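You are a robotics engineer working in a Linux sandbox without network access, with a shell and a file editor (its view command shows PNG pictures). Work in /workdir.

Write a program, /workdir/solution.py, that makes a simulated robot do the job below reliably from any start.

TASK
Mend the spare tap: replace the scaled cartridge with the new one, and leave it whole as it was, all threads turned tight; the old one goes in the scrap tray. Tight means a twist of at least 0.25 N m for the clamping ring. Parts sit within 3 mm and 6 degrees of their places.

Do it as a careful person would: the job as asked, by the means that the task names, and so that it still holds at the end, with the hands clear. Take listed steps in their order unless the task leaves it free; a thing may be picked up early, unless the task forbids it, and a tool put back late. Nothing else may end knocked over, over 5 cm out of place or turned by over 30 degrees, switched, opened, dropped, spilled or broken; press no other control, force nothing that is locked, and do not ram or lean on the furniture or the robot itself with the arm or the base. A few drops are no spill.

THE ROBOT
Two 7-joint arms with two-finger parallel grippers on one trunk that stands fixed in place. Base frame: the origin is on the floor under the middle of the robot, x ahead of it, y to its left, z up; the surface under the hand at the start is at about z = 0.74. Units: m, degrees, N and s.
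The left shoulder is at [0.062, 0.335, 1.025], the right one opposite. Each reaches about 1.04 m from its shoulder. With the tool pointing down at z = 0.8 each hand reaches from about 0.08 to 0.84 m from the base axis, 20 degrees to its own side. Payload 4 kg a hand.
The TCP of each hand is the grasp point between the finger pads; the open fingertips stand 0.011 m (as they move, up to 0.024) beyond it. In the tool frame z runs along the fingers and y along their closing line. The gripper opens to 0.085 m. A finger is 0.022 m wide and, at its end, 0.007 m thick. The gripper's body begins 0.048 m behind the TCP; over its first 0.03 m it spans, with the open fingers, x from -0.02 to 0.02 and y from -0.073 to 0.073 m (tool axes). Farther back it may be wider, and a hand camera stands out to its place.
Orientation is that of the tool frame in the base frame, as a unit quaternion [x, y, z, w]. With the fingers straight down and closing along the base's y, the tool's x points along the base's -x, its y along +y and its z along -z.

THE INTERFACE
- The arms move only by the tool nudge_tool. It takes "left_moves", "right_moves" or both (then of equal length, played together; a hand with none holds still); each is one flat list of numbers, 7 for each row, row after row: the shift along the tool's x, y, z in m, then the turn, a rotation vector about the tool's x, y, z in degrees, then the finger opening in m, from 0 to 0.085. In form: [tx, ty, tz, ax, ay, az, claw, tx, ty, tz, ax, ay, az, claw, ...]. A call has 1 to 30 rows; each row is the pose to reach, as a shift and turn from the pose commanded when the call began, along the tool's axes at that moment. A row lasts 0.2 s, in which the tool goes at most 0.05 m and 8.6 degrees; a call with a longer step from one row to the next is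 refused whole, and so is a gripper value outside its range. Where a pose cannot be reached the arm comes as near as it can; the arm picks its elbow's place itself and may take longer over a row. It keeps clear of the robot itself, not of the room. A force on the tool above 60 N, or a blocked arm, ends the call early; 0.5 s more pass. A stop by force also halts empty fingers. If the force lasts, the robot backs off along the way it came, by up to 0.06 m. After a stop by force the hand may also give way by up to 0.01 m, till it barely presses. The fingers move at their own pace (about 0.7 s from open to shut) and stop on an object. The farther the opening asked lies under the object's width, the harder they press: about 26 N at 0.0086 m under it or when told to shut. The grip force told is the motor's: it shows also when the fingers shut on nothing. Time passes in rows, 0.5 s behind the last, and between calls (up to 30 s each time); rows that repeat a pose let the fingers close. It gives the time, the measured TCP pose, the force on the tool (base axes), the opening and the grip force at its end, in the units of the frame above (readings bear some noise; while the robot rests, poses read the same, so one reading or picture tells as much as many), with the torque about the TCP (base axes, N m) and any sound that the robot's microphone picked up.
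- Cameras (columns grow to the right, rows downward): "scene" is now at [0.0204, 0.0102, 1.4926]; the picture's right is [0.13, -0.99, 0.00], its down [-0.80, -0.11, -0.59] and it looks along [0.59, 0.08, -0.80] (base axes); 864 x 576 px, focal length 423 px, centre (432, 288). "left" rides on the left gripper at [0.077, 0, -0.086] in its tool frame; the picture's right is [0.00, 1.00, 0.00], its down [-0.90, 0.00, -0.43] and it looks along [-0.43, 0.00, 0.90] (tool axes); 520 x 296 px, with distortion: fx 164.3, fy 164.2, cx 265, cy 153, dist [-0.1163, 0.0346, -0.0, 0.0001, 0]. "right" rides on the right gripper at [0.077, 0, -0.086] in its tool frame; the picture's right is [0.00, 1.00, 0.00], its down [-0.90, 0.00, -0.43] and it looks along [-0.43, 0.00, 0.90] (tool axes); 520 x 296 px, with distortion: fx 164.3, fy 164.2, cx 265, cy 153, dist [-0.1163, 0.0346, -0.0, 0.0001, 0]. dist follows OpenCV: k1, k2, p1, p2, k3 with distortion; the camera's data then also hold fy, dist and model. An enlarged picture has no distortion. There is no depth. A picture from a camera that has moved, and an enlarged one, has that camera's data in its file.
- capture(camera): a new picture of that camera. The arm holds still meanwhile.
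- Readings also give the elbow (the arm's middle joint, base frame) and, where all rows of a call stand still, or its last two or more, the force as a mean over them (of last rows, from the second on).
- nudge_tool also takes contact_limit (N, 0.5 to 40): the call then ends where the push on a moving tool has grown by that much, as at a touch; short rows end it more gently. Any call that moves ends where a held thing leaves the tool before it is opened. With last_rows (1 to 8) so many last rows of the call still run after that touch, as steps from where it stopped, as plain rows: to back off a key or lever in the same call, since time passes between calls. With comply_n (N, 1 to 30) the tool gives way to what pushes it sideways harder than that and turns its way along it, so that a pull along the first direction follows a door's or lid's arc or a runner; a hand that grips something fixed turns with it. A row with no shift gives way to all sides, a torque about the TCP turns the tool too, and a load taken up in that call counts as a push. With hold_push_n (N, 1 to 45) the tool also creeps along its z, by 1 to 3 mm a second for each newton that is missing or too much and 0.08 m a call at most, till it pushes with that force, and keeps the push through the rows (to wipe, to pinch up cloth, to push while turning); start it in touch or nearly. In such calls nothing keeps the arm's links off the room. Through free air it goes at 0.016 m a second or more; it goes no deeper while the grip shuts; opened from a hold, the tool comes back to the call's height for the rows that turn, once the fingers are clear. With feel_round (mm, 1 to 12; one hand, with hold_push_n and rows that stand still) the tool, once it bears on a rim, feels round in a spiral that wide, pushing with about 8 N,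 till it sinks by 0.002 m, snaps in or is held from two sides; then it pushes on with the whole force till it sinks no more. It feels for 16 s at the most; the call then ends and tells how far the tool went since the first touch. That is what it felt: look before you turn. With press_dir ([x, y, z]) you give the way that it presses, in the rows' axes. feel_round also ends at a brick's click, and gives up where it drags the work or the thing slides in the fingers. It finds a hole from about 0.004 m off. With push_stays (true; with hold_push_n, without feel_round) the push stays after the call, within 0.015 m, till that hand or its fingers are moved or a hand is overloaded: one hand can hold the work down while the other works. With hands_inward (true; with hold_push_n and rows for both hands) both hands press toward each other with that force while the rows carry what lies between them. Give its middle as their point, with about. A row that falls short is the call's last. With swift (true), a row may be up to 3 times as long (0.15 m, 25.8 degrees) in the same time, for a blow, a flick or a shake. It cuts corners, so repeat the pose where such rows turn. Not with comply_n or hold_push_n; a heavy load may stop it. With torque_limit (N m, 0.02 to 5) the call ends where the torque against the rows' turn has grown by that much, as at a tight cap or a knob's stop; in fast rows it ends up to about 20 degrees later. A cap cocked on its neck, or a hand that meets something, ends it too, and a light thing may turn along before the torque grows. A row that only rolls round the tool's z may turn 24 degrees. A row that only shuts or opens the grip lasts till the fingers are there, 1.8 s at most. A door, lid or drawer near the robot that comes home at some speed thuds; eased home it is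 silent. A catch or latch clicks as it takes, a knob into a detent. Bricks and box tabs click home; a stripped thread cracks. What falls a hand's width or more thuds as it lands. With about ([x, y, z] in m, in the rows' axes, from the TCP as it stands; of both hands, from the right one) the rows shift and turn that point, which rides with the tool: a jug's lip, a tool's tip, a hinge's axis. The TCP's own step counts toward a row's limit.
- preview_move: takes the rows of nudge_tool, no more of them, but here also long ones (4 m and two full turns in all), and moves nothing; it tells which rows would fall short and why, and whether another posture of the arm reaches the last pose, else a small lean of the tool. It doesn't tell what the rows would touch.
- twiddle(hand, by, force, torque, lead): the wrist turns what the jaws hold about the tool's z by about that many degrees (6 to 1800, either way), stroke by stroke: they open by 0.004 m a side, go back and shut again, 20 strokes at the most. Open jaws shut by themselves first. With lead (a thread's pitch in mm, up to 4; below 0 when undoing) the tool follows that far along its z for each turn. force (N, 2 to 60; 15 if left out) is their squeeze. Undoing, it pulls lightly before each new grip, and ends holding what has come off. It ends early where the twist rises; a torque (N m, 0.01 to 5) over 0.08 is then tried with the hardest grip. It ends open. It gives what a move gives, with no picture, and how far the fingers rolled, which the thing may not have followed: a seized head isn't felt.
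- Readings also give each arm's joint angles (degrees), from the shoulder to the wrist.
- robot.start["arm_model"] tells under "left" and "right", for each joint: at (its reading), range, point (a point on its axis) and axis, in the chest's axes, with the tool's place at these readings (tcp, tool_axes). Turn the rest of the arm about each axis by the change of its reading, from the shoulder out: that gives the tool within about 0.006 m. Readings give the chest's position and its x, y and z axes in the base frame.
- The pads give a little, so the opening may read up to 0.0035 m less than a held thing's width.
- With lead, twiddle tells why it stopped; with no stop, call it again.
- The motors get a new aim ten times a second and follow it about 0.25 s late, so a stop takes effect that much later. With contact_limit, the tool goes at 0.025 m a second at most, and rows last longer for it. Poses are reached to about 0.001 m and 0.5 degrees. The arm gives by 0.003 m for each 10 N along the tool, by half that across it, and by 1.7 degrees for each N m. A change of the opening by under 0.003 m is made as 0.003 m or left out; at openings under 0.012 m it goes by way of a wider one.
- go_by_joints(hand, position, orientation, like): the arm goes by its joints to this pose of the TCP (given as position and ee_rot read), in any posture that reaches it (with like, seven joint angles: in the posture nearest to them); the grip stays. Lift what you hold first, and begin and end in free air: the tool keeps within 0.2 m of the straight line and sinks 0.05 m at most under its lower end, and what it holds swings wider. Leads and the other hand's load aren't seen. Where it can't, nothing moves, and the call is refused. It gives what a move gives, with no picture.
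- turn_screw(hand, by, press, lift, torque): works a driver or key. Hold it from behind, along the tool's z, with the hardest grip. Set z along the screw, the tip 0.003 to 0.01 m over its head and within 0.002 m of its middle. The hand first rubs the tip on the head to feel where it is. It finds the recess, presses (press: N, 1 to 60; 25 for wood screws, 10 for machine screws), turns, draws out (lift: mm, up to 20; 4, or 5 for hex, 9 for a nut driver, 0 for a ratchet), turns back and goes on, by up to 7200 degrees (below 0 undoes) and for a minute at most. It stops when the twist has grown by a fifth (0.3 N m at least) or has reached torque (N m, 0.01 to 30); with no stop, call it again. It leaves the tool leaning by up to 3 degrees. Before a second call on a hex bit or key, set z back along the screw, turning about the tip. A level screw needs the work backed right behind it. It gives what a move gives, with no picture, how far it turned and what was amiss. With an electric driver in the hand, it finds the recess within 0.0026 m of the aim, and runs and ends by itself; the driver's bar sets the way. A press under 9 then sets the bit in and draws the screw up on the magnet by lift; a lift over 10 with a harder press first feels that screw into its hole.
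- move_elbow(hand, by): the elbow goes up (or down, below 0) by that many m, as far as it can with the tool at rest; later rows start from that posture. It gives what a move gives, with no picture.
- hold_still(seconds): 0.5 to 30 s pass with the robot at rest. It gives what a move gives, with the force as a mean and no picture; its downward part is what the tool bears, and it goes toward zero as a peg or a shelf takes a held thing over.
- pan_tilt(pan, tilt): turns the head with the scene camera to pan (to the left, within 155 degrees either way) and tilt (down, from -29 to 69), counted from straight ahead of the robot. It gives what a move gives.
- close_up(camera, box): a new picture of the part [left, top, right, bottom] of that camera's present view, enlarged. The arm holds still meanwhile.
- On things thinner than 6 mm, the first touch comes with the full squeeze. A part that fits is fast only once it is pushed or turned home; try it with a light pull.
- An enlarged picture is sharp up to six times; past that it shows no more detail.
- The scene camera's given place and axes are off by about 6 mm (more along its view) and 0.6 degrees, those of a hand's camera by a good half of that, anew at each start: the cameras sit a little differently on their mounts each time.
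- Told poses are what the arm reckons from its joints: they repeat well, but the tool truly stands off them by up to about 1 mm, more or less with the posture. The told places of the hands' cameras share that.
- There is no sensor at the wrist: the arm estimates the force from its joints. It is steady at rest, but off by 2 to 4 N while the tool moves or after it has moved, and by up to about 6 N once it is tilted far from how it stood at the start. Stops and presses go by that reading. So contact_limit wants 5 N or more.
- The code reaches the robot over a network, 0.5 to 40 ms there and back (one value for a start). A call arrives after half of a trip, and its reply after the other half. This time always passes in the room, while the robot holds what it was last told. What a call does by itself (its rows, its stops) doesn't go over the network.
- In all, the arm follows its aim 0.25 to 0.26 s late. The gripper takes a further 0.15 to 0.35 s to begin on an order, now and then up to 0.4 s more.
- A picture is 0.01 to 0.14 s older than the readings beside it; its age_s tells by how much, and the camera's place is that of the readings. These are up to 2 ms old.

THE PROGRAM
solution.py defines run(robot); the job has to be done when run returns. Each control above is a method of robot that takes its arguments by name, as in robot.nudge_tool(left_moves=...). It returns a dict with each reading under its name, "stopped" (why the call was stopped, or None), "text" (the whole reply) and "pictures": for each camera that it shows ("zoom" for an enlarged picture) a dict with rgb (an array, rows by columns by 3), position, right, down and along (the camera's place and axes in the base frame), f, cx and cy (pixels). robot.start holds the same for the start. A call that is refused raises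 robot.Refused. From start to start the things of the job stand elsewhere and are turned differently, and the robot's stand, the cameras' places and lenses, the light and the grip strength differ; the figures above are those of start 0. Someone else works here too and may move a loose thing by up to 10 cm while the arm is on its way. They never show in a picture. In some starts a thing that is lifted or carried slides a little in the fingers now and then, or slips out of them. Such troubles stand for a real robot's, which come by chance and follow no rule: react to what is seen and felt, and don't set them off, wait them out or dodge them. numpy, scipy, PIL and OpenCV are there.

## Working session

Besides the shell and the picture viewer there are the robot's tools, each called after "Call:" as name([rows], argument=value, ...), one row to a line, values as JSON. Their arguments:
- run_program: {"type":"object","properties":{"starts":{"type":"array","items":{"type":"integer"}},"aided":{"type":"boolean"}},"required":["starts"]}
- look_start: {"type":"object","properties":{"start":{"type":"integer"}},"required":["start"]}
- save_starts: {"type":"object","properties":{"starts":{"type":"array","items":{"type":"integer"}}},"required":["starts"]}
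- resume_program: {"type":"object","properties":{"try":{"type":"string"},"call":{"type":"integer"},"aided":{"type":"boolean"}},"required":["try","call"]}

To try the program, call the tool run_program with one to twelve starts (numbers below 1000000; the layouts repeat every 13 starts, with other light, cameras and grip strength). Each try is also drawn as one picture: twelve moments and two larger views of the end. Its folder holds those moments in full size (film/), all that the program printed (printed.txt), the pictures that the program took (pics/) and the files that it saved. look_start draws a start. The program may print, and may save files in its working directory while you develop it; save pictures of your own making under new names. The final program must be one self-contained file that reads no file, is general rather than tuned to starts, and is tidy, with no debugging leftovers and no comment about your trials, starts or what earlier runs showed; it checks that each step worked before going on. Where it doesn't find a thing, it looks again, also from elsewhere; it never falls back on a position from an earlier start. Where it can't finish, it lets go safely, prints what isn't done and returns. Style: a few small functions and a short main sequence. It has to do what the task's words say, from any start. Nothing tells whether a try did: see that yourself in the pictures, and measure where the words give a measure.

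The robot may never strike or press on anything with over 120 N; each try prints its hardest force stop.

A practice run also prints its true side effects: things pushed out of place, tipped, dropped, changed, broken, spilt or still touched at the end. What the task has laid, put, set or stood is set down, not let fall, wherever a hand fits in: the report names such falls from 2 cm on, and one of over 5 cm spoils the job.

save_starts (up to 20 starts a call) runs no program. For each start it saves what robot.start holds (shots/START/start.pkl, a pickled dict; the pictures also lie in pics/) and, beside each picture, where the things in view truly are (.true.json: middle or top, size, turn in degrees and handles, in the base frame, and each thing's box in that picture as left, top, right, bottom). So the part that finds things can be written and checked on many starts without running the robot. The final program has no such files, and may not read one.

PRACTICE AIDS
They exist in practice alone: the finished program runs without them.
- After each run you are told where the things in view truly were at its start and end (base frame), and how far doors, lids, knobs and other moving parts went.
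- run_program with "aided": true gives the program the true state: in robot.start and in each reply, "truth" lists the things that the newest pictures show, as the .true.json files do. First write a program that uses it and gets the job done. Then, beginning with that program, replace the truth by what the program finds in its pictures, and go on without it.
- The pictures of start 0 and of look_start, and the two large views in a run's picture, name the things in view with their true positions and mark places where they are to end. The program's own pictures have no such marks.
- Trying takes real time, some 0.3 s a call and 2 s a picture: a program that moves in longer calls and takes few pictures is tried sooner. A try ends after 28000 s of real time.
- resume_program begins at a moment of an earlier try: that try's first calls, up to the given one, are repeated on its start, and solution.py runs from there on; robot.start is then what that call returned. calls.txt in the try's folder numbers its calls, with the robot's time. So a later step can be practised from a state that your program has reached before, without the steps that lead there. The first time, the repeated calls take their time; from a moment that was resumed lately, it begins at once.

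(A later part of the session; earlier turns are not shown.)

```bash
    if ring not in job.fitted:
        put_on(job, ring, 0.0085)
        leave_on(job, ring, THREAD / 360 * PITCH)
    while done < 2 * THREAD:
        stroke_start(job, -160)
        arm.move(up(-0.0025) @ arm.pose)
        fast = np.clip(THREAD - 120 - done, 0, 320)
        for angle, step in ((fast, 20), (320 - fast, 6)):
            if angle > 1:
                turned, stopped = turn_ring(job, angle, step=step, torque_limit=0.3)
                done += turned
                if stopped and tighten(arm):
                    log(f"tight after {done:.0f}")  #dev
                    arm.grip(ring.waist[1] + 0.02)
                    job.fitted[ring] = up(ring.seat)
                    return
    raise Stuck("the clamping ring did not get tight")


def tighten(arm):
    """Turn on by single degrees. Tells whether the ring holds a twist well above the one asked for."""
    for _ in range(7):
        arm.roll(1)
        if arm.read("wrist_torque")[2] > 0.7:
            return True
    return False


def inspect(job):
    arm = job.arm
    travel(job, arm, arm.over(apply(job.tap.pose, np.array([0, 0, 0.22])), heading_of(arm.pose)))
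    confirm(job, look_at(job, arm, job.tap), job.tap)


def attempt(job, step, *parts):
    for _ in range(6):
        try:
            return step(job, *parts)
        except Mishap as mishap:
            print(f"Trying again: {mishap}.")
            log_mishap(job, mishap)  #dev
    raise Stuck("it went wrong too often")


def run(robot):
    robot = Spy(robot)  #dev
    job = Job(robot)
    steps = [(survey,), (calibrate,), (lay_ready, job.new),
             (take_off, job.lever), (take_off, job.shroud), (unscrew, job.ring), (take_off, job.ring),
             (scrap, job.old), (insert, job.new), (screw_on, job.ring),
             (press_on, job.shroud), (press_on, job.lever), (inspect,)]
    try:
        for step in steps:
            log_step(job, step)  #dev
            attempt(job, *step)
        print("The tap is mended.")
    except Stuck as reason:
        print(f"Not done: {reason}.")
    if job.busy:
        rest(job, job.busy)
    log_end(job)  #dev
E
cat > src/z_dev.py <<'E'


# ---- development logging
import time, pickle, traceback
np.set_printoptions(precision=4, suppress=True, linewidth=170)
LOG, FITS, STATE = [], [], {"truth": {}, "t": 0, "calls": 0, "t0": time.time(), "pic": 0}
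NAMES = {"lever": "mixer lever", "shroud": "domed shroud", "tap": "spare tap"}
def log(text, loud=False):
    line = f"{STATE['calls']:4d} {STATE['t']:6.1f} {text}"
    with open("log.txt", "a") as f: f.write(line + "\n")
    if loud: print(line)
class Spy:
    def __init__(s, robot): s._r = robot
    def __getattr__(s, name):
        a = getattr(s._r, name)
        if name in ("start", "Refused"): return a
        def call(**kw):
            r = a(**kw); STATE["calls"] += 1; STATE["t"] = r.get("time", STATE["t"])
            if "pictures" in r and r["pictures"]:
                STATE["pic"] = STATE["calls"] + 1
                STATE["truth"] = {t["name"]: t for t in r.get("truth", [])}
            return r
        return call
def log_move(arm, goal, options):
    r = arm.job.reply; m = arm.pose
    extra = [l[:100] for l in r["text"].split("\n") if not l.startswith(("left_", "right_", "chest", "head", "time")) and "joints allow" not in l]
    err = (m[:3, 3] - goal[:3, 3]) * 1000 if goal[2, 3] > 0.1 else ""
    log(f"   {arm.side[0]} p={m[:3, 3]} h={heading_of(m):.1f} tilt={180 - tilt_of(m):.1f} err={err if isinstance(err, str) else err.round(1)} F={arm.read('wrist_force')} Tz={arm.read('wrist_torque')[2]} w={arm.read('width')} wr={arm.wrist:.0f} {options or ''} {extra or ''}")
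def log_fit(job, picture, thing, match, m, share):
    t = STATE["truth"].get(NAMES.get(thing.name, thing.name)); text = ""
    if t and "centre" in t:
        solids = thing.solids
        pts = apply(m, np.concatenate([s.corners for s in solids])); mid = (pts.min(0) + pts.max(0)) / 2
        if thing.name == "tap": mid = apply(m, np.array([0.033, 0, 0.064]))
        text = f"TRUE {t['centre']} yaw {t.get('yaw')} tilt {t.get('tilt')} err={((mid - t['centre']) * 1000).round(1)}"
    log(f"FIT {len(FITS)} {thing.name} match={match:.2f} col={share:.2f} p={m[:3, 3]} h={heading_of(m):.1f} tilt={tilt_of(m):.1f} {text}")
    pts, _ = picture.outline(job.shape(thing), m)
    FITS.append(dict(name=thing.name, match=match, pose=m, camera=picture.camera, call=STATE["pic"], px=picture.pixels(pts).astype(np.complex64), truth=t,
                     fitted={p.name: s for p, s in job.fitted.items()}, hands=[(a.pose, a.read("width"), a.part and a.part.name) for a in job.arms]))
    with open("fits.pkl", "wb") as f: pickle.dump(FITS, f)
def log_lug(job, picture, thing, m, lug):
    log(f"LUG {[round(float(picture.colour(thing.colour, apply(m @ pose(heading=h), lug)).mean()), 2) for h in range(0, 360, 90)]} heading {heading_of(thing.pose):.1f} TRUE {STATE['truth'].get(thing.name, {}).get('yaw')}-90")
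def log_hold(arm, m):
    d = inv(arm.pose) @ m @ inv(arm.hold); new = inv(arm.pose) @ m
    log(f"HOLD {arm.part.name} shift {((new[:3, 3] - arm.hold[:3, 3]) * 1000).round(1)} turn {Rotation.from_matrix(d[:3, :3]).as_rotvec(degrees=True).round(1)} now {(new[:3, 3] * 1000).round(1)}")
def log_step(job, step):
    log(f"STEP {step[0].__name__} {step[1].name if len(step) > 1 else ''} real {time.time() - STATE['t0']:.0f}")
def log_mishap(job, mishap):
    log(f"MISHAP {mishap}", True)
def log_end(job):
    log(f"END real {time.time() - STATE['t0']:.0f}", True)
E
cat > dev/build.py <<'E'
import sys, re, glob
final = "final" in sys.argv
files = sorted(glob.glob("/workdir/src/[a-y]_*.py")) + ([] if final else ["/workdir/src/z_dev.py"])
s = "".join(open(f).read() for f in files)
if final: s = "".join(l for l in s.splitlines(True) if not l.rstrip().endswith("#dev"))
open("/workdir/solution.py", "w").write(s)
compile(s, "solution.py", "exec"); print(len(s.splitlines()), "lines")
E
python3 dev/build.py
cat > dev/t4.py <<'E'
from vis import *
import time, pickle
os.chdir("/tmp")
g = {}; exec(open("/workdir/solution.py").read(), g); globals().update({k: v for k, v in g.items() if not k.startswith("__")})
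g["rest"] = lambda *a: None
ims = []
for i in range(13):
    st = pickle.load(open(f"/workdir/shots/{i}/start.pkl", "rb"))
    tr = {t["name"]: t for t in json.load(open(f"/workdir/shots/{i}/pics/000_scene.true.json"))["things"]}
    class R:
        start = st
        def capture(s, camera): return st
        def close_up(s, camera, box): return {"pictures": {"zoom": st["pictures"]["scene"]}}
    t = time.time(); job = Job(R()); n = len(FITS); survey(job)
    e = lambda th, p: None if th.pose is None else ((th.pose[:2, 3] - np.array(p[:2])) * 1000).round()
    T = np.array(tr["domed shroud"]["centre"])
    print(i, "board", e(job.board, T + (0.02, -0.025, 0)), round(heading_of(job.board.pose)), "tap", e(job.tap, T), round(heading_of(job.tap.pose)), "tray", e(job.tray, T + (-0.035, 0.17, 0)), "new", e(job.new, tr["new cartridge"]["centre"]), [round(f["match"], 2) for f in FITS[n:]], job.arm.side, round(time.time() - t, 1))
E
cd dev; export OMP_NUM_THREADS=1 OPENBLAS_NUM_THREADS=1; python3 t4.py
```

```text
1184 lines
0 board [-10.   3.] -90 tap [-7.  3.] -90 tray [  41. -217.] new [2. 2.] [np.float64(0.45), np.float64(0.66)] left 3.5
1 board [-17.   4.] -90 tap [-14.   3.] -90 tray [  10. -212.] new [-2.  2.] [np.float64(0.51), np.float64(0.69)] left 3.6
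2 board [-2. -7.] -89 tap [-2. -4.] -90 tray [-0. -1.] new [  5. -12.] [np.float64(0.42), np.float64(0.4)] right 3.6
3 board [-22.   7.] -90 tap [-20.   7.] -90 tray [   5. -210.] new [-13.   5.] [np.float64(0.5), np.float64(0.62)] right 3.6
4 board [ 2. -1.] -90 tap [ 4. -2.] -90 tray [  26. -221.] new [12. -1.] [np.float64(0.49), np.float64(0.63)] left 3.7
5 board [-12.   4.] -90 tap [-8.  2.] -90 tray [  16. -214.] new [-1.  3.] [np.float64(0.48), np.float64(0.62)] left 3.8
6 board [-3. -7.] -90 tap [-1. -5.] -89 tray [  22. -225.] new [  5. -10.] [np.float64(0.49), np.float64(0.65)] right 3.8
7 board [-10.  -6.] -90 tap [-8. -4.] -90 tray [  16. -220.] new [-2. -6.] [np.float64(0.46), np.float64(0.67)] left 3.8
8 board [-1. -3.] -90 tap [ 1. -3.] -91 tray [  26. -219.] new [ 7. -3.] [np.float64(0.52), np.float64(0.84)] left 3.8
9 board [2. 9.] -90 tap [5. 8.] -90 tray [  28. -208.] new [9. 9.] [np.float64(0.48), np.float64(0.65)] left 3.9Traceback (most recent call last):
  File "/workdir/dev/t4.py", line 14, in <module>
    t = time.time(); job = Job(R()); n = len(FITS); survey(job)
                                                    ~~~~~~^^^^^
  File "<string>", line 728, in survey
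  File "<string>", line 712, in find_board
AttributeError: 'R' object has no attribute 'pan_tilt'
```

```bash
cd /workdir; ls; wc -l src/*; cat src/a_geom.py src/b_pic.py
```

```text
dev
pics
runs
shots
solution.py
src
start0
  152 src/a_geom.py
  134 src/b_pic.py
   70 src/c_things.py
  128 src/d_arm.py
   97 src/e_job.py
  211 src/f_find.py
  127 src/g_handle.py
  214 src/h_steps.py
   51 src/z_dev.py
 1184 total
"""Replace the cartridge of a mixer tap.

Things are found by fitting the outlines of simple solid models to the edges in the pictures.
A pose is a 4 x 4 matrix. A thing's frame lies in the middle of its foot, with z up its axis and
x along its lug, arm or spout.
"""
import functools
import itertools

import cv2
import numpy as np
from scipy.optimize import least_squares
from scipy.spatial import ConvexHull, cKDTree
from scipy.spatial.transform import Rotation

inv, norm = np.linalg.inv, np.linalg.norm


class Mishap(Exception):
    """A step went wrong and may be tried again."""


class Stuck(Exception):
    """The job cannot go on."""


# ------------------------------------------------------------------ poses

def pose(at=(0, 0, 0), heading=0.0, tilt=(0, 0, 0)):
    """The pose at a place, turned about z by heading and then by the rotation vector tilt."""
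    m = np.eye(4)
    m[:3, :3] = (Rotation.from_rotvec(tilt, degrees=True)
                 * Rotation.from_euler("z", heading, degrees=True)).as_matrix()
    m[:3, 3] = at
    return m


def up(height):
    return pose((0, 0, height))


def apply(m, points):
    return points @ m[:3, :3].T + m[:3, 3]


def changed(m, change, frame=None):
    """The pose shifted (mm) and turned (degrees) in a frame, or else about its own origin."""
    frame = pose(m[:3, 3]) if frame is None else frame
    return frame @ pose(change[:3] / 1000, tilt=change[3:]) @ inv(frame) @ m


def heading_of(m, axis=0):
    return np.degrees(np.arctan2(m[1, axis], m[0, axis]))


def tilt_of(m):
    return np.degrees(np.arccos(np.clip(m[2, 2], -1, 1)))


def angle_between(a, b):
    return np.degrees(Rotation.from_matrix(a[:3, :3].T @ b[:3, :3]).magnitude())


def gap(a, b):
    """The level distance between two poses."""
    return norm(a[:2, 3] - b[:2, 3])


def wrap(angle):
    return (angle + 180) % 360 - 180


def grid(xs, ys):
    return np.array([(x, y, 0) for x in xs for y in ys], float)


FLIP = pose(tilt=(180, 0, 0))


# ------------------------------------------------------------------ shapes, with sizes in mm

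class Solid:
    """A convex piece: its corners, its faces and the pairs of corners joined by a sharp edge."""

    def __init__(self, corners, edges):
        self.corners = corners
        self.edges = {tuple(sorted(e)) for e in edges}
        self.faces = np.unique(ConvexHull(corners).equations.round(6), axis=0)


def lathe(*rims, smooth=(), sides=36):
    """A round solid from its sharp rims and its smooth ones, each as (radius, height)."""
    angles = np.arange(sides) * 2 * np.pi / sides
    corners = [(r * np.cos(a), r * np.sin(a), z) for r, z in rims + smooth for a in angles]
    return Solid(np.array(corners) / 1000,
                 [(k * sides + i, k * sides + (i + 1) % sides) for k in range(len(rims)) for i in range(sides)])


def box(xs, ys, zs):
    return Solid(np.array(list(itertools.product(xs, ys, zs))) / 1000,
                 [(i, i | bit) for i in range(8) for bit in (1, 2, 4) if not i & bit])


def moved(m, solids):
    return [Solid(apply(m, s.corners), s.edges) for s in solids]


def dotted(ends, spacing):
    """Points along the lines between pairs of ends, with the lines' directions."""
    starts, steps = ends[:, 0], ends[:, 1] - ends[:, 0]
    counts = np.maximum(1, np.round(norm(steps, axis=1) / spacing)).astype(int)
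    shares = np.concatenate([(np.arange(n) + 0.5) / n for n in counts])
    starts, steps = np.repeat(starts, counts, 0), np.repeat(steps, counts, 0)
    return starts + shares[:, None] * steps, steps / norm(steps, axis=1, keepdims=True)


def skin(solids):
    """Points all over the solids' surfaces."""
    points = [s.corners for s in solids]
    for s in solids:
        ranges = [np.linspace(a, b, 2 + int((b - a) / 0.006)) for a, b in zip(s.corners.min(0), s.corners.max(0))]
        lattice = np.array(list(itertools.product(*ranges)))
        depth = -(lattice @ s.faces[:, :3].T + s.faces[:, 3]).max(1)
        points.append(lattice[(depth > -1e-5) & (depth < 0.004)])
    return np.concatenate(points)


def hidden(solids, points, eye):
    """Which of the points one of the solids hides from the eye."""
    covered = np.zeros(len(points), bool)
    for s in solids:
        outside = points @ s.faces[:, :3].T + s.faces[:, 3] + 0.0002
        rate = (eye - points) @ s.faces[:, :3].T + 1e-12
        enters = np.where(rate < 0, -outside / rate, 0).max(1).clip(0)
        leaves = np.where(rate > 0, -outside / rate, 1).min(1)
        covered |= enters < leaves
    return covered


def outline(solids, eye, spacing):
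    """Points and directions of the edges and silhouettes that are seen from the eye."""
    ends = []
    for s in solids:
        rays = s.corners - eye
        view = Rotation.align_vectors([[0, 0, 1]], [rays.mean(0)])[0].apply(rays)
        silhouette = ConvexHull(view[:, :2] / view[:, 2:]).simplices
        ends.append(s.corners[list(s.edges | {tuple(sorted(e)) for e in silhouette})])
    points, ways = dotted(np.concatenate(ends), spacing)
    seen = ~hidden(solids, points, eye)
    return points[seen], ways[seen]


# ------------------------------------------------------------------ pictures

def camera_pose(shot):
    m = pose(shot["position"])
    m[:3, :3] = Rotation.from_matrix(np.transpose([shot["right"], shot["down"], shot["along"]])).as_matrix()
    return m


def edges_of(rgb):
    """Thin edges as complex numbers: the length is their strength, the angle twice their normal's."""
    soft = cv2.GaussianBlur(rgb.astype(np.float32), (0, 0), 1.3)
    gx, gy = (cv2.Sobel(soft, -1, *d) for d in ((1, 0), (0, 1)))
    gx, gy = (g - 0.5 * g.mean(2, keepdims=True) for g in (gx, gy))
    twice = ((gx + 1j * gy) ** 2).sum(2)
    slope = np.sqrt(twice) * 40
    floor = np.clip(2 * np.percentile(abs(slope), 25), 100, 200)
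    thin = cv2.Canny(slope.real.astype(np.int16), slope.imag.astype(np.int16), floor, floor, L2gradient=True)
    return (thin > 0) * twice / (abs(twice) + (floor / 20) ** 2)


def colours_of(rgb):
    hue, saturation, _ = cv2.split(cv2.cvtColor(cv2.blur(rgb, (3, 3)).astype(np.float32), cv2.COLOR_RGB2HSV))
    masks = {"red": (abs(wrap(hue - 2)) < 14) & (saturation > 0.33),
             "brass": (abs(hue - 45) < 20) & (saturation > 0.58),
             "blue": (abs(hue - 220) < 25) & (saturation > 0.4)}
    masks["plain"] = ~np.any(list(masks.values()), 0)
    return masks


class Picture:
    """A picture without distortion. Places in it are complex numbers: column + 1j * row."""

    def __init__(self, shot, mount_error=np.eye(4)):
        self.rgb = shot["rgb"]  #dev
        self.camera = camera_pose(shot) @ mount_error
        self.f, self.centre = shot["f"], complex(shot["cx"] - 0.5, shot["cy"] - 0.5)
        self.edges, self.colours = edges_of(shot["rgb"]), colours_of(shot["rgb"])
        self.blurred = {}
        self.screens = []

    def pixels(self, points):
        seen = apply(inv(self.camera), points)
        return (seen[..., 0] + 1j * seen[..., 1]) / np.maximum(seen[..., 2], 1e-3) * self.f + self.centre

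    def scale(self, points):
        """Pixels to the metre at these points."""
        return self.f / norm(points.reshape(-1, 3).mean(0) - self.camera[:3, 3])

    def normals(self, points, ways):
        run = self.pixels(points + 1e-4 * ways) - self.pixels(points)
        return 1j * run / (abs(run) + 1e-12)

    def colour(self, name, points):
        return sample(self.colours[name].astype(np.float32), np.atleast_2d(self.pixels(points)))

    def strength(self, at, normals, blur):
        """How nearly each place lies on an edge with that normal, up to 1."""
        blur = max(1, round(blur))
        if blur not in self.blurred:
            parts = np.dstack([self.edges.real, self.edges.imag]).astype(np.float32)
            self.blurred[blur] = cv2.GaussianBlur(parts, (0, 0), blur) * blur * 2.5
        found, wanted = sample(self.blurred[blur], at), normals ** 2
        return np.minimum(found[..., 0] * wanted.real + found[..., 1] * wanted.imag, 1)

    def outline(self, solids, m, spacing=0.0015):
        """The part of the outline that this picture can show, in the base frame."""
        eye = self.camera[:3, 3]
        points, ways = outline(solids, apply(inv(m), eye), spacing)
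        points, ways = apply(m, points), ways @ m[:3, :3].T
        at, (rows, columns) = self.pixels(points), self.edges.shape
        shown = (at.real > 0) & (at.real < columns) & (at.imag > 0) & (at.imag < rows)
        shown &= ~hidden(self.screens, points, eye)
        return points[shown], ways[shown]

    def match(self, solids, m, shifts=np.zeros((1, 3)), grain=0.0004):
        """For each shift of the pose, the share of the outline that lies on edges."""
        points, ways = self.outline(solids, m, max(grain, 0.0015))
        if len(points) < 40:
            return np.zeros(len(shifts))
        every = 1 + len(points) // 200 if len(shifts) > 1 else 1
        points, ways = points[::every], ways[::every]
        return self.strength(self.pixels(points + shifts[:, None]), self.normals(points, ways),
                             grain * self.scale(points)).mean(1)

    def misses(self, solids, m, reach):
        """Pairs the outline with the edges within reach; gives the misses (mm) as a function of the pose."""
        points, ways = self.outline(solids, m)
        if not len(points):
            return lambda _: []
        normals, scale, offsets = self.normals(points, ways), self.scale(points), np.linspace(-1, 1, 25)
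        probes = self.pixels(points)[:, None] + normals[:, None] * offsets * max(reach * scale, 2)
        strength = self.strength(probes, normals[:, None], 1) * np.exp(-1.5 * offsets ** 2)
        goals = probes[np.arange(len(points)), strength.argmax(1)]
        weights, own = strength.max(1).clip(0) * 1000 / scale, apply(inv(m), points)
        return lambda new: weights * ((self.pixels(apply(new, own)) - goals) / normals).real


def sample(image, at):
    return cv2.remap(image, at.real.astype(np.float32), at.imag.astype(np.float32), cv2.INTER_LINEAR)


def adjust(pictures, solids, poses, count, reach):
    """The unknowns x, each expected within about 1, for which poses(x) suits the pictures best."""
    x = np.zeros(count)
    for within in np.geomspace(reach, 0.0007, 6):
        misses = [p.misses(solids, m, within) for p, m in zip(pictures, poses(x))]
        x = least_squares(lambda y: np.concatenate([f(m) for f, m in zip(misses, poses(y))] + [y]), x,
                          method="lm", max_nfev=2 * count + 2).x
    return x


def fit(picture, solids, guesses, radius, spread, grain=0.0015, frame=None):
    """(match, pose) of the best fit. Each guess is slid about within the radius in steps of grain,
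    and the best few are refined, by about as much as spread gives for each shift and turn."""
    steps = np.arange(-round(radius / grain), round(radius / grain) + 1) * grain
    shifts, rough, fine = grid(steps, steps), [], []
    for m in guesses:
        match = picture.match(solids, m, shifts, grain)
        for _ in range(2):
            best = match.argmax()
            rough.append((match[best], pose(shifts[best]) @ m))
            match[norm(shifts - shifts[best], axis=1) < 3 * grain] = -1
    for _, m in sorted(rough, key=lambda r: -r[0])[:3 + len(guesses) // 40]:
        x = adjust([picture], solids, lambda y: [changed(m, y * spread, frame)], 6, 1.7 * grain)
        m = changed(m, x * spread, frame)
        fine.append((picture.match(solids, m)[0], m))
    return max(fine, key=lambda f: f[0])


FLAT = np.array([10, 10, 0, 0, 0, 10])
UNEVEN = np.array([10, 10, 2, 4, 4, 10])
IN_HAND = np.array([3, 0.3, 2, 0.3, 3, 3])
```

```bash
cd /workdir; cat src/c_things.py src/d_arm.py src/e_job.py
```

```text
# ------------------------------------------------------------------ the things of the job

UPRIGHT, ON_SIDE, UPSIDE_DOWN = (0, 0, 0), (0, -90, 0), (0, 180, 0)


class Thing:
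    """waist: height and width at which it is held; faces: in how many directions it can be held;
    seat: its foot's height in the tap; entry: how far above the seat it has to be lined up."""

    def __init__(self, name, solids, colour="plain", waist=(0, 0), faces=12, seat=0, entry=0, rests=(UPRIGHT,)):
        self.name, self.solids, self.colour, self.skin = name, solids, colour, skin(solids)
        self.waist, self.faces, self.seat, self.entry, self.rests = waist, faces, seat, entry, rests
        self.middle = (self.skin.min(0) + self.skin.max(0)) / 2
        self.pose, self.lost = None, True

    def place(self):
        return apply(self.pose, self.middle)

    def rested(self, m, floor):
        """The pose, raised or lowered onto a floor."""
        return up(floor - apply(m, self.skin)[:, 2].min()) @ m

    def attitudes(self):
        """The ways in which it can lie on a floor, with its middle over the origin."""
        for tilt in self.rests:
            alike = tilt != ON_SIDE and self.faces > 2
            for heading in [0] if alike else range(0, 360, 12):
                yield self.rested(pose(heading=heading) @ pose(tilt=tilt) @ pose(-self.middle), 0)


def cartridge(name, colour):
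    solids = [lathe((17.5, 0), (17.5, 36)), lathe((12.5, 50), smooth=((12.5, 36), (11.5, 51))),
              box((-4.4, 4.4), (-4.4, 4.4), (51, 71)), box((17, 20.3), (-2.3, 2.3), (28, 36))]
    return Thing(name, solids, colour, (0.061, 0.009), 4, seat=0.092, entry=0.036, rests=(UPRIGHT, ON_SIDE))


def lever():
    solids = [lathe((22, 0), (22, 19), (18.7, 25), smooth=((9, 25.8),)), box((20, 87), (-7, 7), (16, 22))]
    return Thing("lever", solids, "plain", (0.010, 0.044), 2, seat=0.144, entry=0.019,
                 rests=(UPRIGHT, (0, 177, 0), (90, 8, 8), (-90, 8, -8)))


def shroud():
    solids = [lathe((26.5, 0), (26.5, 19), (13.2, 27), (24.5, 0))]
    return Thing("shroud", solids, "plain", (0.010, 0.053), seat=0.116, entry=0.017,
                 rests=(UPRIGHT, ON_SIDE, UPSIDE_DOWN))


def ring():
    solids = [lathe((23.2, 0), (23.2, 15), (13, 15), (20.8, 0))]
    return Thing("clamping ring", solids, "brass", (0.008, 0.0475), seat=0.118, entry=0.012,
                 rests=(UPRIGHT, ON_SIDE, UPSIDE_DOWN))


def tap():
    spout = moved(pose((0, 0, 0.062), tilt=(0, 79, 0)), [lathe(smooth=((10.5, 20), (10.5, 128)), sides=24)])
    return Thing("tap", [box((-64, 105), (-61, 61), (0, 27.5)), lathe((26.5, 27.5), (26.5, 116.5)),
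                         lathe((20.4, 116.5), (20.4, 128), (18.6, 128)), *spout], faces=1)


def tray():
    walls = [box(xs, (-57, 57), (4, 24)) for xs in ((-50, -47), (47, 50))]
    walls += [box((-47, 47), ys, (4, 24)) for ys in ((-60, -57), (57, 60))]
    return Thing("scrap tray", [box((-47, 47), (-57, 57), (0, 4)), *walls], faces=2)


def board():
    return Thing("board", [box((-265, 265), (-135, 135), (0, 8))], "red", faces=2)


# ------------------------------------------------------------------ an arm

WIDE = 0.085


def fingertips(opening):
    """How far the fingertips stand beyond the TCP."""
    return np.interp(opening, [0.025, 0.045, 0.053, 0.07, WIDE], [0.0243, 0.022, 0.0208, 0.017, 0.011])


@functools.cache
def hand_shape(opening):
    """The hand's solids in the tool frame, the camera last, and points all over them."""
    half, tip = opening * 500, fingertips(opening) * 1000
    solids = [box((-wide, wide), (side * half, side * (half + thick)), (start, end))
              for side in (-1, 1)
              for wide, thick, start, end in ((11, 7, tip - 38, tip), (11, 14, tip - 38, tip - 16), (14, 31, -48, tip - 38))]
    solids += [box((-20, 20), (-half - 31, half + 31), (-78, -48)), lathe((45, -78), (45, -160)),
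               box((30, 102), (-62, 62), (-125, -80))]
    return solids, skin(solids)


class Arm:
    """One arm. Its heading is the direction in which its camera stands out."""

    def __init__(self, job, side):
        self.job, self.side, self.sign = job, side, 1 if side == "left" else -1
        self.shoulder = np.array([0.06, 0.33 * self.sign, 1.025])
        self.lens = job.reply["pictures"][side]
        self.mount, self.mount_error = inv(self.pose) @ camera_pose(self.lens), np.eye(4)
        self.opening = WIDE
        self.part = self.hold = self.held_width = None

    def read(self, name):
        return self.job.reply[f"{self.side}_{name}"]

    @property
    def pose(self):
        return pose(self.read("position"), tilt=Rotation.from_quat(self.read("ee_rot")).as_rotvec(degrees=True))

    @property
    def wrist(self):
        """The last joint's angle, counted as a roll about the tool's z."""
        return self.read("joint angles")[6] * self.sign

    def bearing(self, place):
        return np.degrees(np.arctan2(*(place - self.shoulder)[1::-1]))

    def over(self, place, heading=None):
        """The hand pointing down at a place, by default with the wrist at ease."""
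        return pose(place, self.bearing(place) - 60 * self.sign if heading is None else heading) @ FLIP

    def strain(self, m):
        """How far from ease the wrist is at a pose; infinite if it cannot get there."""
        wrist = apply(m, np.array([0, 0, -0.31]))
        twist = wrap(self.bearing(m[:3, 3]) - heading_of(m, 1) - 90) * self.sign
        return abs(twist - 60) if 0.25 < norm(wrist - self.shoulder) < 0.728 and abs(twist) < 145 else np.inf

    def path(self, goal, step):
        """Poses from here to the goal, rolling the way that the wrist allows."""
        start = self.pose
        change = inv(start) @ goal
        turn = Rotation.from_matrix(change[:3, :3])
        roll = np.degrees(2 * np.arctan2(*turn.as_quat()[2:]))
        swing = (turn * Rotation.from_euler("z", -roll, degrees=True)).as_rotvec(degrees=True)
        if abs(wrap(roll)) > 20:
            roll = wrap(self.wrist + roll) - self.wrist
        else:
            roll = wrap(roll)
        count = 1 + int(max(norm(change[:3, 3]) / step, np.hypot(roll, norm(swing)) / 8))
        return [start @ pose(change[:3, 3] * s, roll * s, swing * s) for s in np.linspace(0, 1, count + 1)]

    def follow(self, poses, **options):
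        """Go from the first pose through the others. Tells whether something stopped the arm."""
        for first in range(0, len(poses) - 1, 30):
            rows = [inv(poses[first]) @ m for m in poses[first + 1:first + 31]]
            moves = [float(v) for m in rows for v in
                     (*m[:3, 3], *Rotation.from_matrix(m[:3, :3]).as_rotvec(degrees=True), self.opening)]
            self.job.reply = self.job.robot.nudge_tool(**{f"{self.side}_moves": moves}, **options)
            log_move(self, poses[-1], options)  #dev
            self.check_hold()
            if self.job.reply["stopped"]:
                return True
        return False

    def check_hold(self):
        if self.part:
            part, self.part.pose = self.part, self.pose @ self.hold
            if self.read("width") < self.held_width - 0.005 or "left the tool" in (self.job.reply["stopped"] or ""):
                self.part, part.lost = None, True
                raise Mishap(f"the {part.name} slipped out of the hand")

    def move(self, goal, step=0.025, **options):
        return self.follow(self.path(goal, step), **options)

    def feel(self, goal, force=6):
        """Move slowly. Tells whether the hand touched something on the way."""
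        return self.move(goal, 0.004, contact_limit=force)

    def line_up(self, goal):
        """Come down to the goal in steps, each of which makes up for the last one's error."""
        for height in (0.008, 0.003, 0):
            self.move(up(height) @ goal)

    def roll(self, angle, step=22, **options):
        """Turn about the tool's z alone; clockwise, seen from above, when pointing down."""
        count = 1 + int(abs(angle) / step)
        return self.follow([pose(heading=a) for a in np.linspace(0, angle, count + 1)], **options)

    def stay(self, rows=1, **options):
        return self.follow([np.eye(4)] * (rows + 1), **options)

    def grip(self, opening):
        self.opening, self.part = min(round(opening, 3), WIDE), None
        self.stay()

    def look(self, points):
        """An enlarged picture of these points from the hand's camera."""
        seen = apply(inv(self.pose @ self.mount), points)
        rays = seen[:, :2] / np.maximum(seen[:, 2:], 0.03)
        squares = (rays ** 2).sum(1, keepdims=True).clip(0, 2)
        bend = 1 + self.lens["dist"][0] * squares + self.lens["dist"][1] * squares ** 2
        at = rays * bend * self.lens["f"] + (self.lens["cx"], self.lens["cy"])
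        picture = Picture(self.job.close_up(self.side, at, self.lens), self.mount_error)
        picture.screens = moved(self.pose, hand_shape(round(max(self.read("width"), 0), 3))[0][:-2])
        return picture


# ------------------------------------------------------------------ what is known of the bench

class Job:
    def __init__(self, robot):
        self.robot, self.reply = robot, robot.start
        self.arms = [Arm(self, "left"), Arm(self, "right")]
        self.arm = self.busy = None
        self.table = 0.74
        self.board, self.tap, self.tray = board(), tap(), tray()
        self.lever, self.shroud, self.ring = lever(), shroud(), ring()
        self.old, self.new = cartridge("scaled cartridge", "plain"), cartridge("new cartridge", "blue")
        self.things = [self.board, self.tap, self.tray, self.lever, self.shroud, self.ring, self.old, self.new]
        self.fitted = {part: up(part.seat) for part in (self.old, self.ring, self.shroud, self.lever)}

    def close_up(self, camera, pixels, whole):
        size = np.array(whole["rgb"].shape[1::-1])
        low = np.clip(pixels.min(0) - 8, 0, size - 50)
        high = np.clip(pixels.max(0) + 8, low + 50, size)
        return self.robot.close_up(camera=camera, box=[int(v) for v in (*low, *high)])["pictures"]["zoom"]

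    def shape(self, thing):
        """A thing's solids; the tap's include the parts fitted to it."""
        parts = self.fitted.items() if thing is self.tap else ()
        return thing.solids + [s for part, m in parts for s in moved(m, part.solids)]

    def note(self, thing, m):
        thing.pose, thing.lost = m, False
        for part, seat in self.fitted.items() if thing is self.tap else ():
            part.pose, part.lost = m @ seat, False

    def others(self, thing):
        return [t for t in self.things[1:] if t is not thing and not t.lost]

    def obstacles(self, without=None):
        points = [apply(t.pose, t.skin) for t in self.others(without)]
        return cKDTree(np.concatenate(points + [np.zeros((1, 3))]))

    def floors(self, place, doubt=0.0, without=None):
        """The heights of the surfaces that may lie under a place."""
        points = place + grid((-doubt, 0, doubt), (-doubt, 0, doubt))
        heights = np.full(len(points), self.table)
        for thing in (self.board, self.tray, self.tap):
            if thing is not without and not thing.lost:
                deck, local = thing.solids[0].corners, apply(inv(thing.pose), points)
                heights[((local > deck.min(0)) & (local < deck.max(0)))[:, :2].all(1)] = thing.pose[2, 3] + deck[:, 2].max()
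        return sorted(set(heights))

    def on_axis(self, part):
        """Whether the part is in or on top of the tap."""
        return gap(part.pose, self.tap.pose) < 0.02 and part.pose[2, 3] > self.tap.pose[2, 3] + 0.07


def clearance(obstacles, points):
    return min(obstacles.query(points, distance_upper_bound=0.05)[0].min(), 0.05)


def arc(job, arm, goal):
    """Poses from here to the goal, raised as far as the things in the way demand."""
    obstacles, body = job.obstacles(arm.part), hand_shape(round(max(arm.read("width"), arm.opening), 3))[1]
    if arm.part:
        body = np.concatenate([body, apply(arm.hold, arm.part.skin)])
    poses, heights = arm.path(goal, 0.025), []
    for m in poses:
        points = apply(m, body)
        rise = max(0, job.table + 0.03 - points[:, 2].min())
        while clearance(obstacles, points + (0, 0, rise)) < 0.012:
            rise += 0.005
        heights.append(m[2, 3] + rise)
    heights = np.minimum(np.maximum.accumulate(heights), np.maximum.accumulate(heights[::-1])[::-1])
    apart = abs(np.subtract.outer(np.arange(len(poses)), np.arange(len(poses))))
    heights = (heights - 0.025 * np.maximum(apart - 1, 0) * (apart.T >= 0)).max(1)
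    return [up(h - m[2, 3]) @ m for h, m in zip(heights, poses)]


def travel(job, arm, goal):
    """Go to the goal, or as near above it as is clear. The other arm makes way first."""
    if job.busy not in (arm, None):
        rest(job, job.busy)
    job.busy = arm
    poses = arc(job, arm, goal)
    for _ in range(3):
        if poses[0][2, 3] < arm.pose[2, 3] + 0.004:
            break
        arm.move(poses[0])
        poses = arc(job, arm, goal)
    if arm.follow(poses):
        raise Mishap("the arm met something on its way")
    if norm(arm.pose[:3, 3] - poses[-1][:3, 3]) > 0.006:
        arm.move(poses[-1])


def rest(job, arm):
    goal = arm.over(arm.shoulder + (0.3, 0, 0.06))
    travel(job, arm, pose(goal[:3, 3], heading_of(arm.pose)) @ FLIP if arm.pose[2, 3] > 1.05 else goal)
    job.busy = None
```

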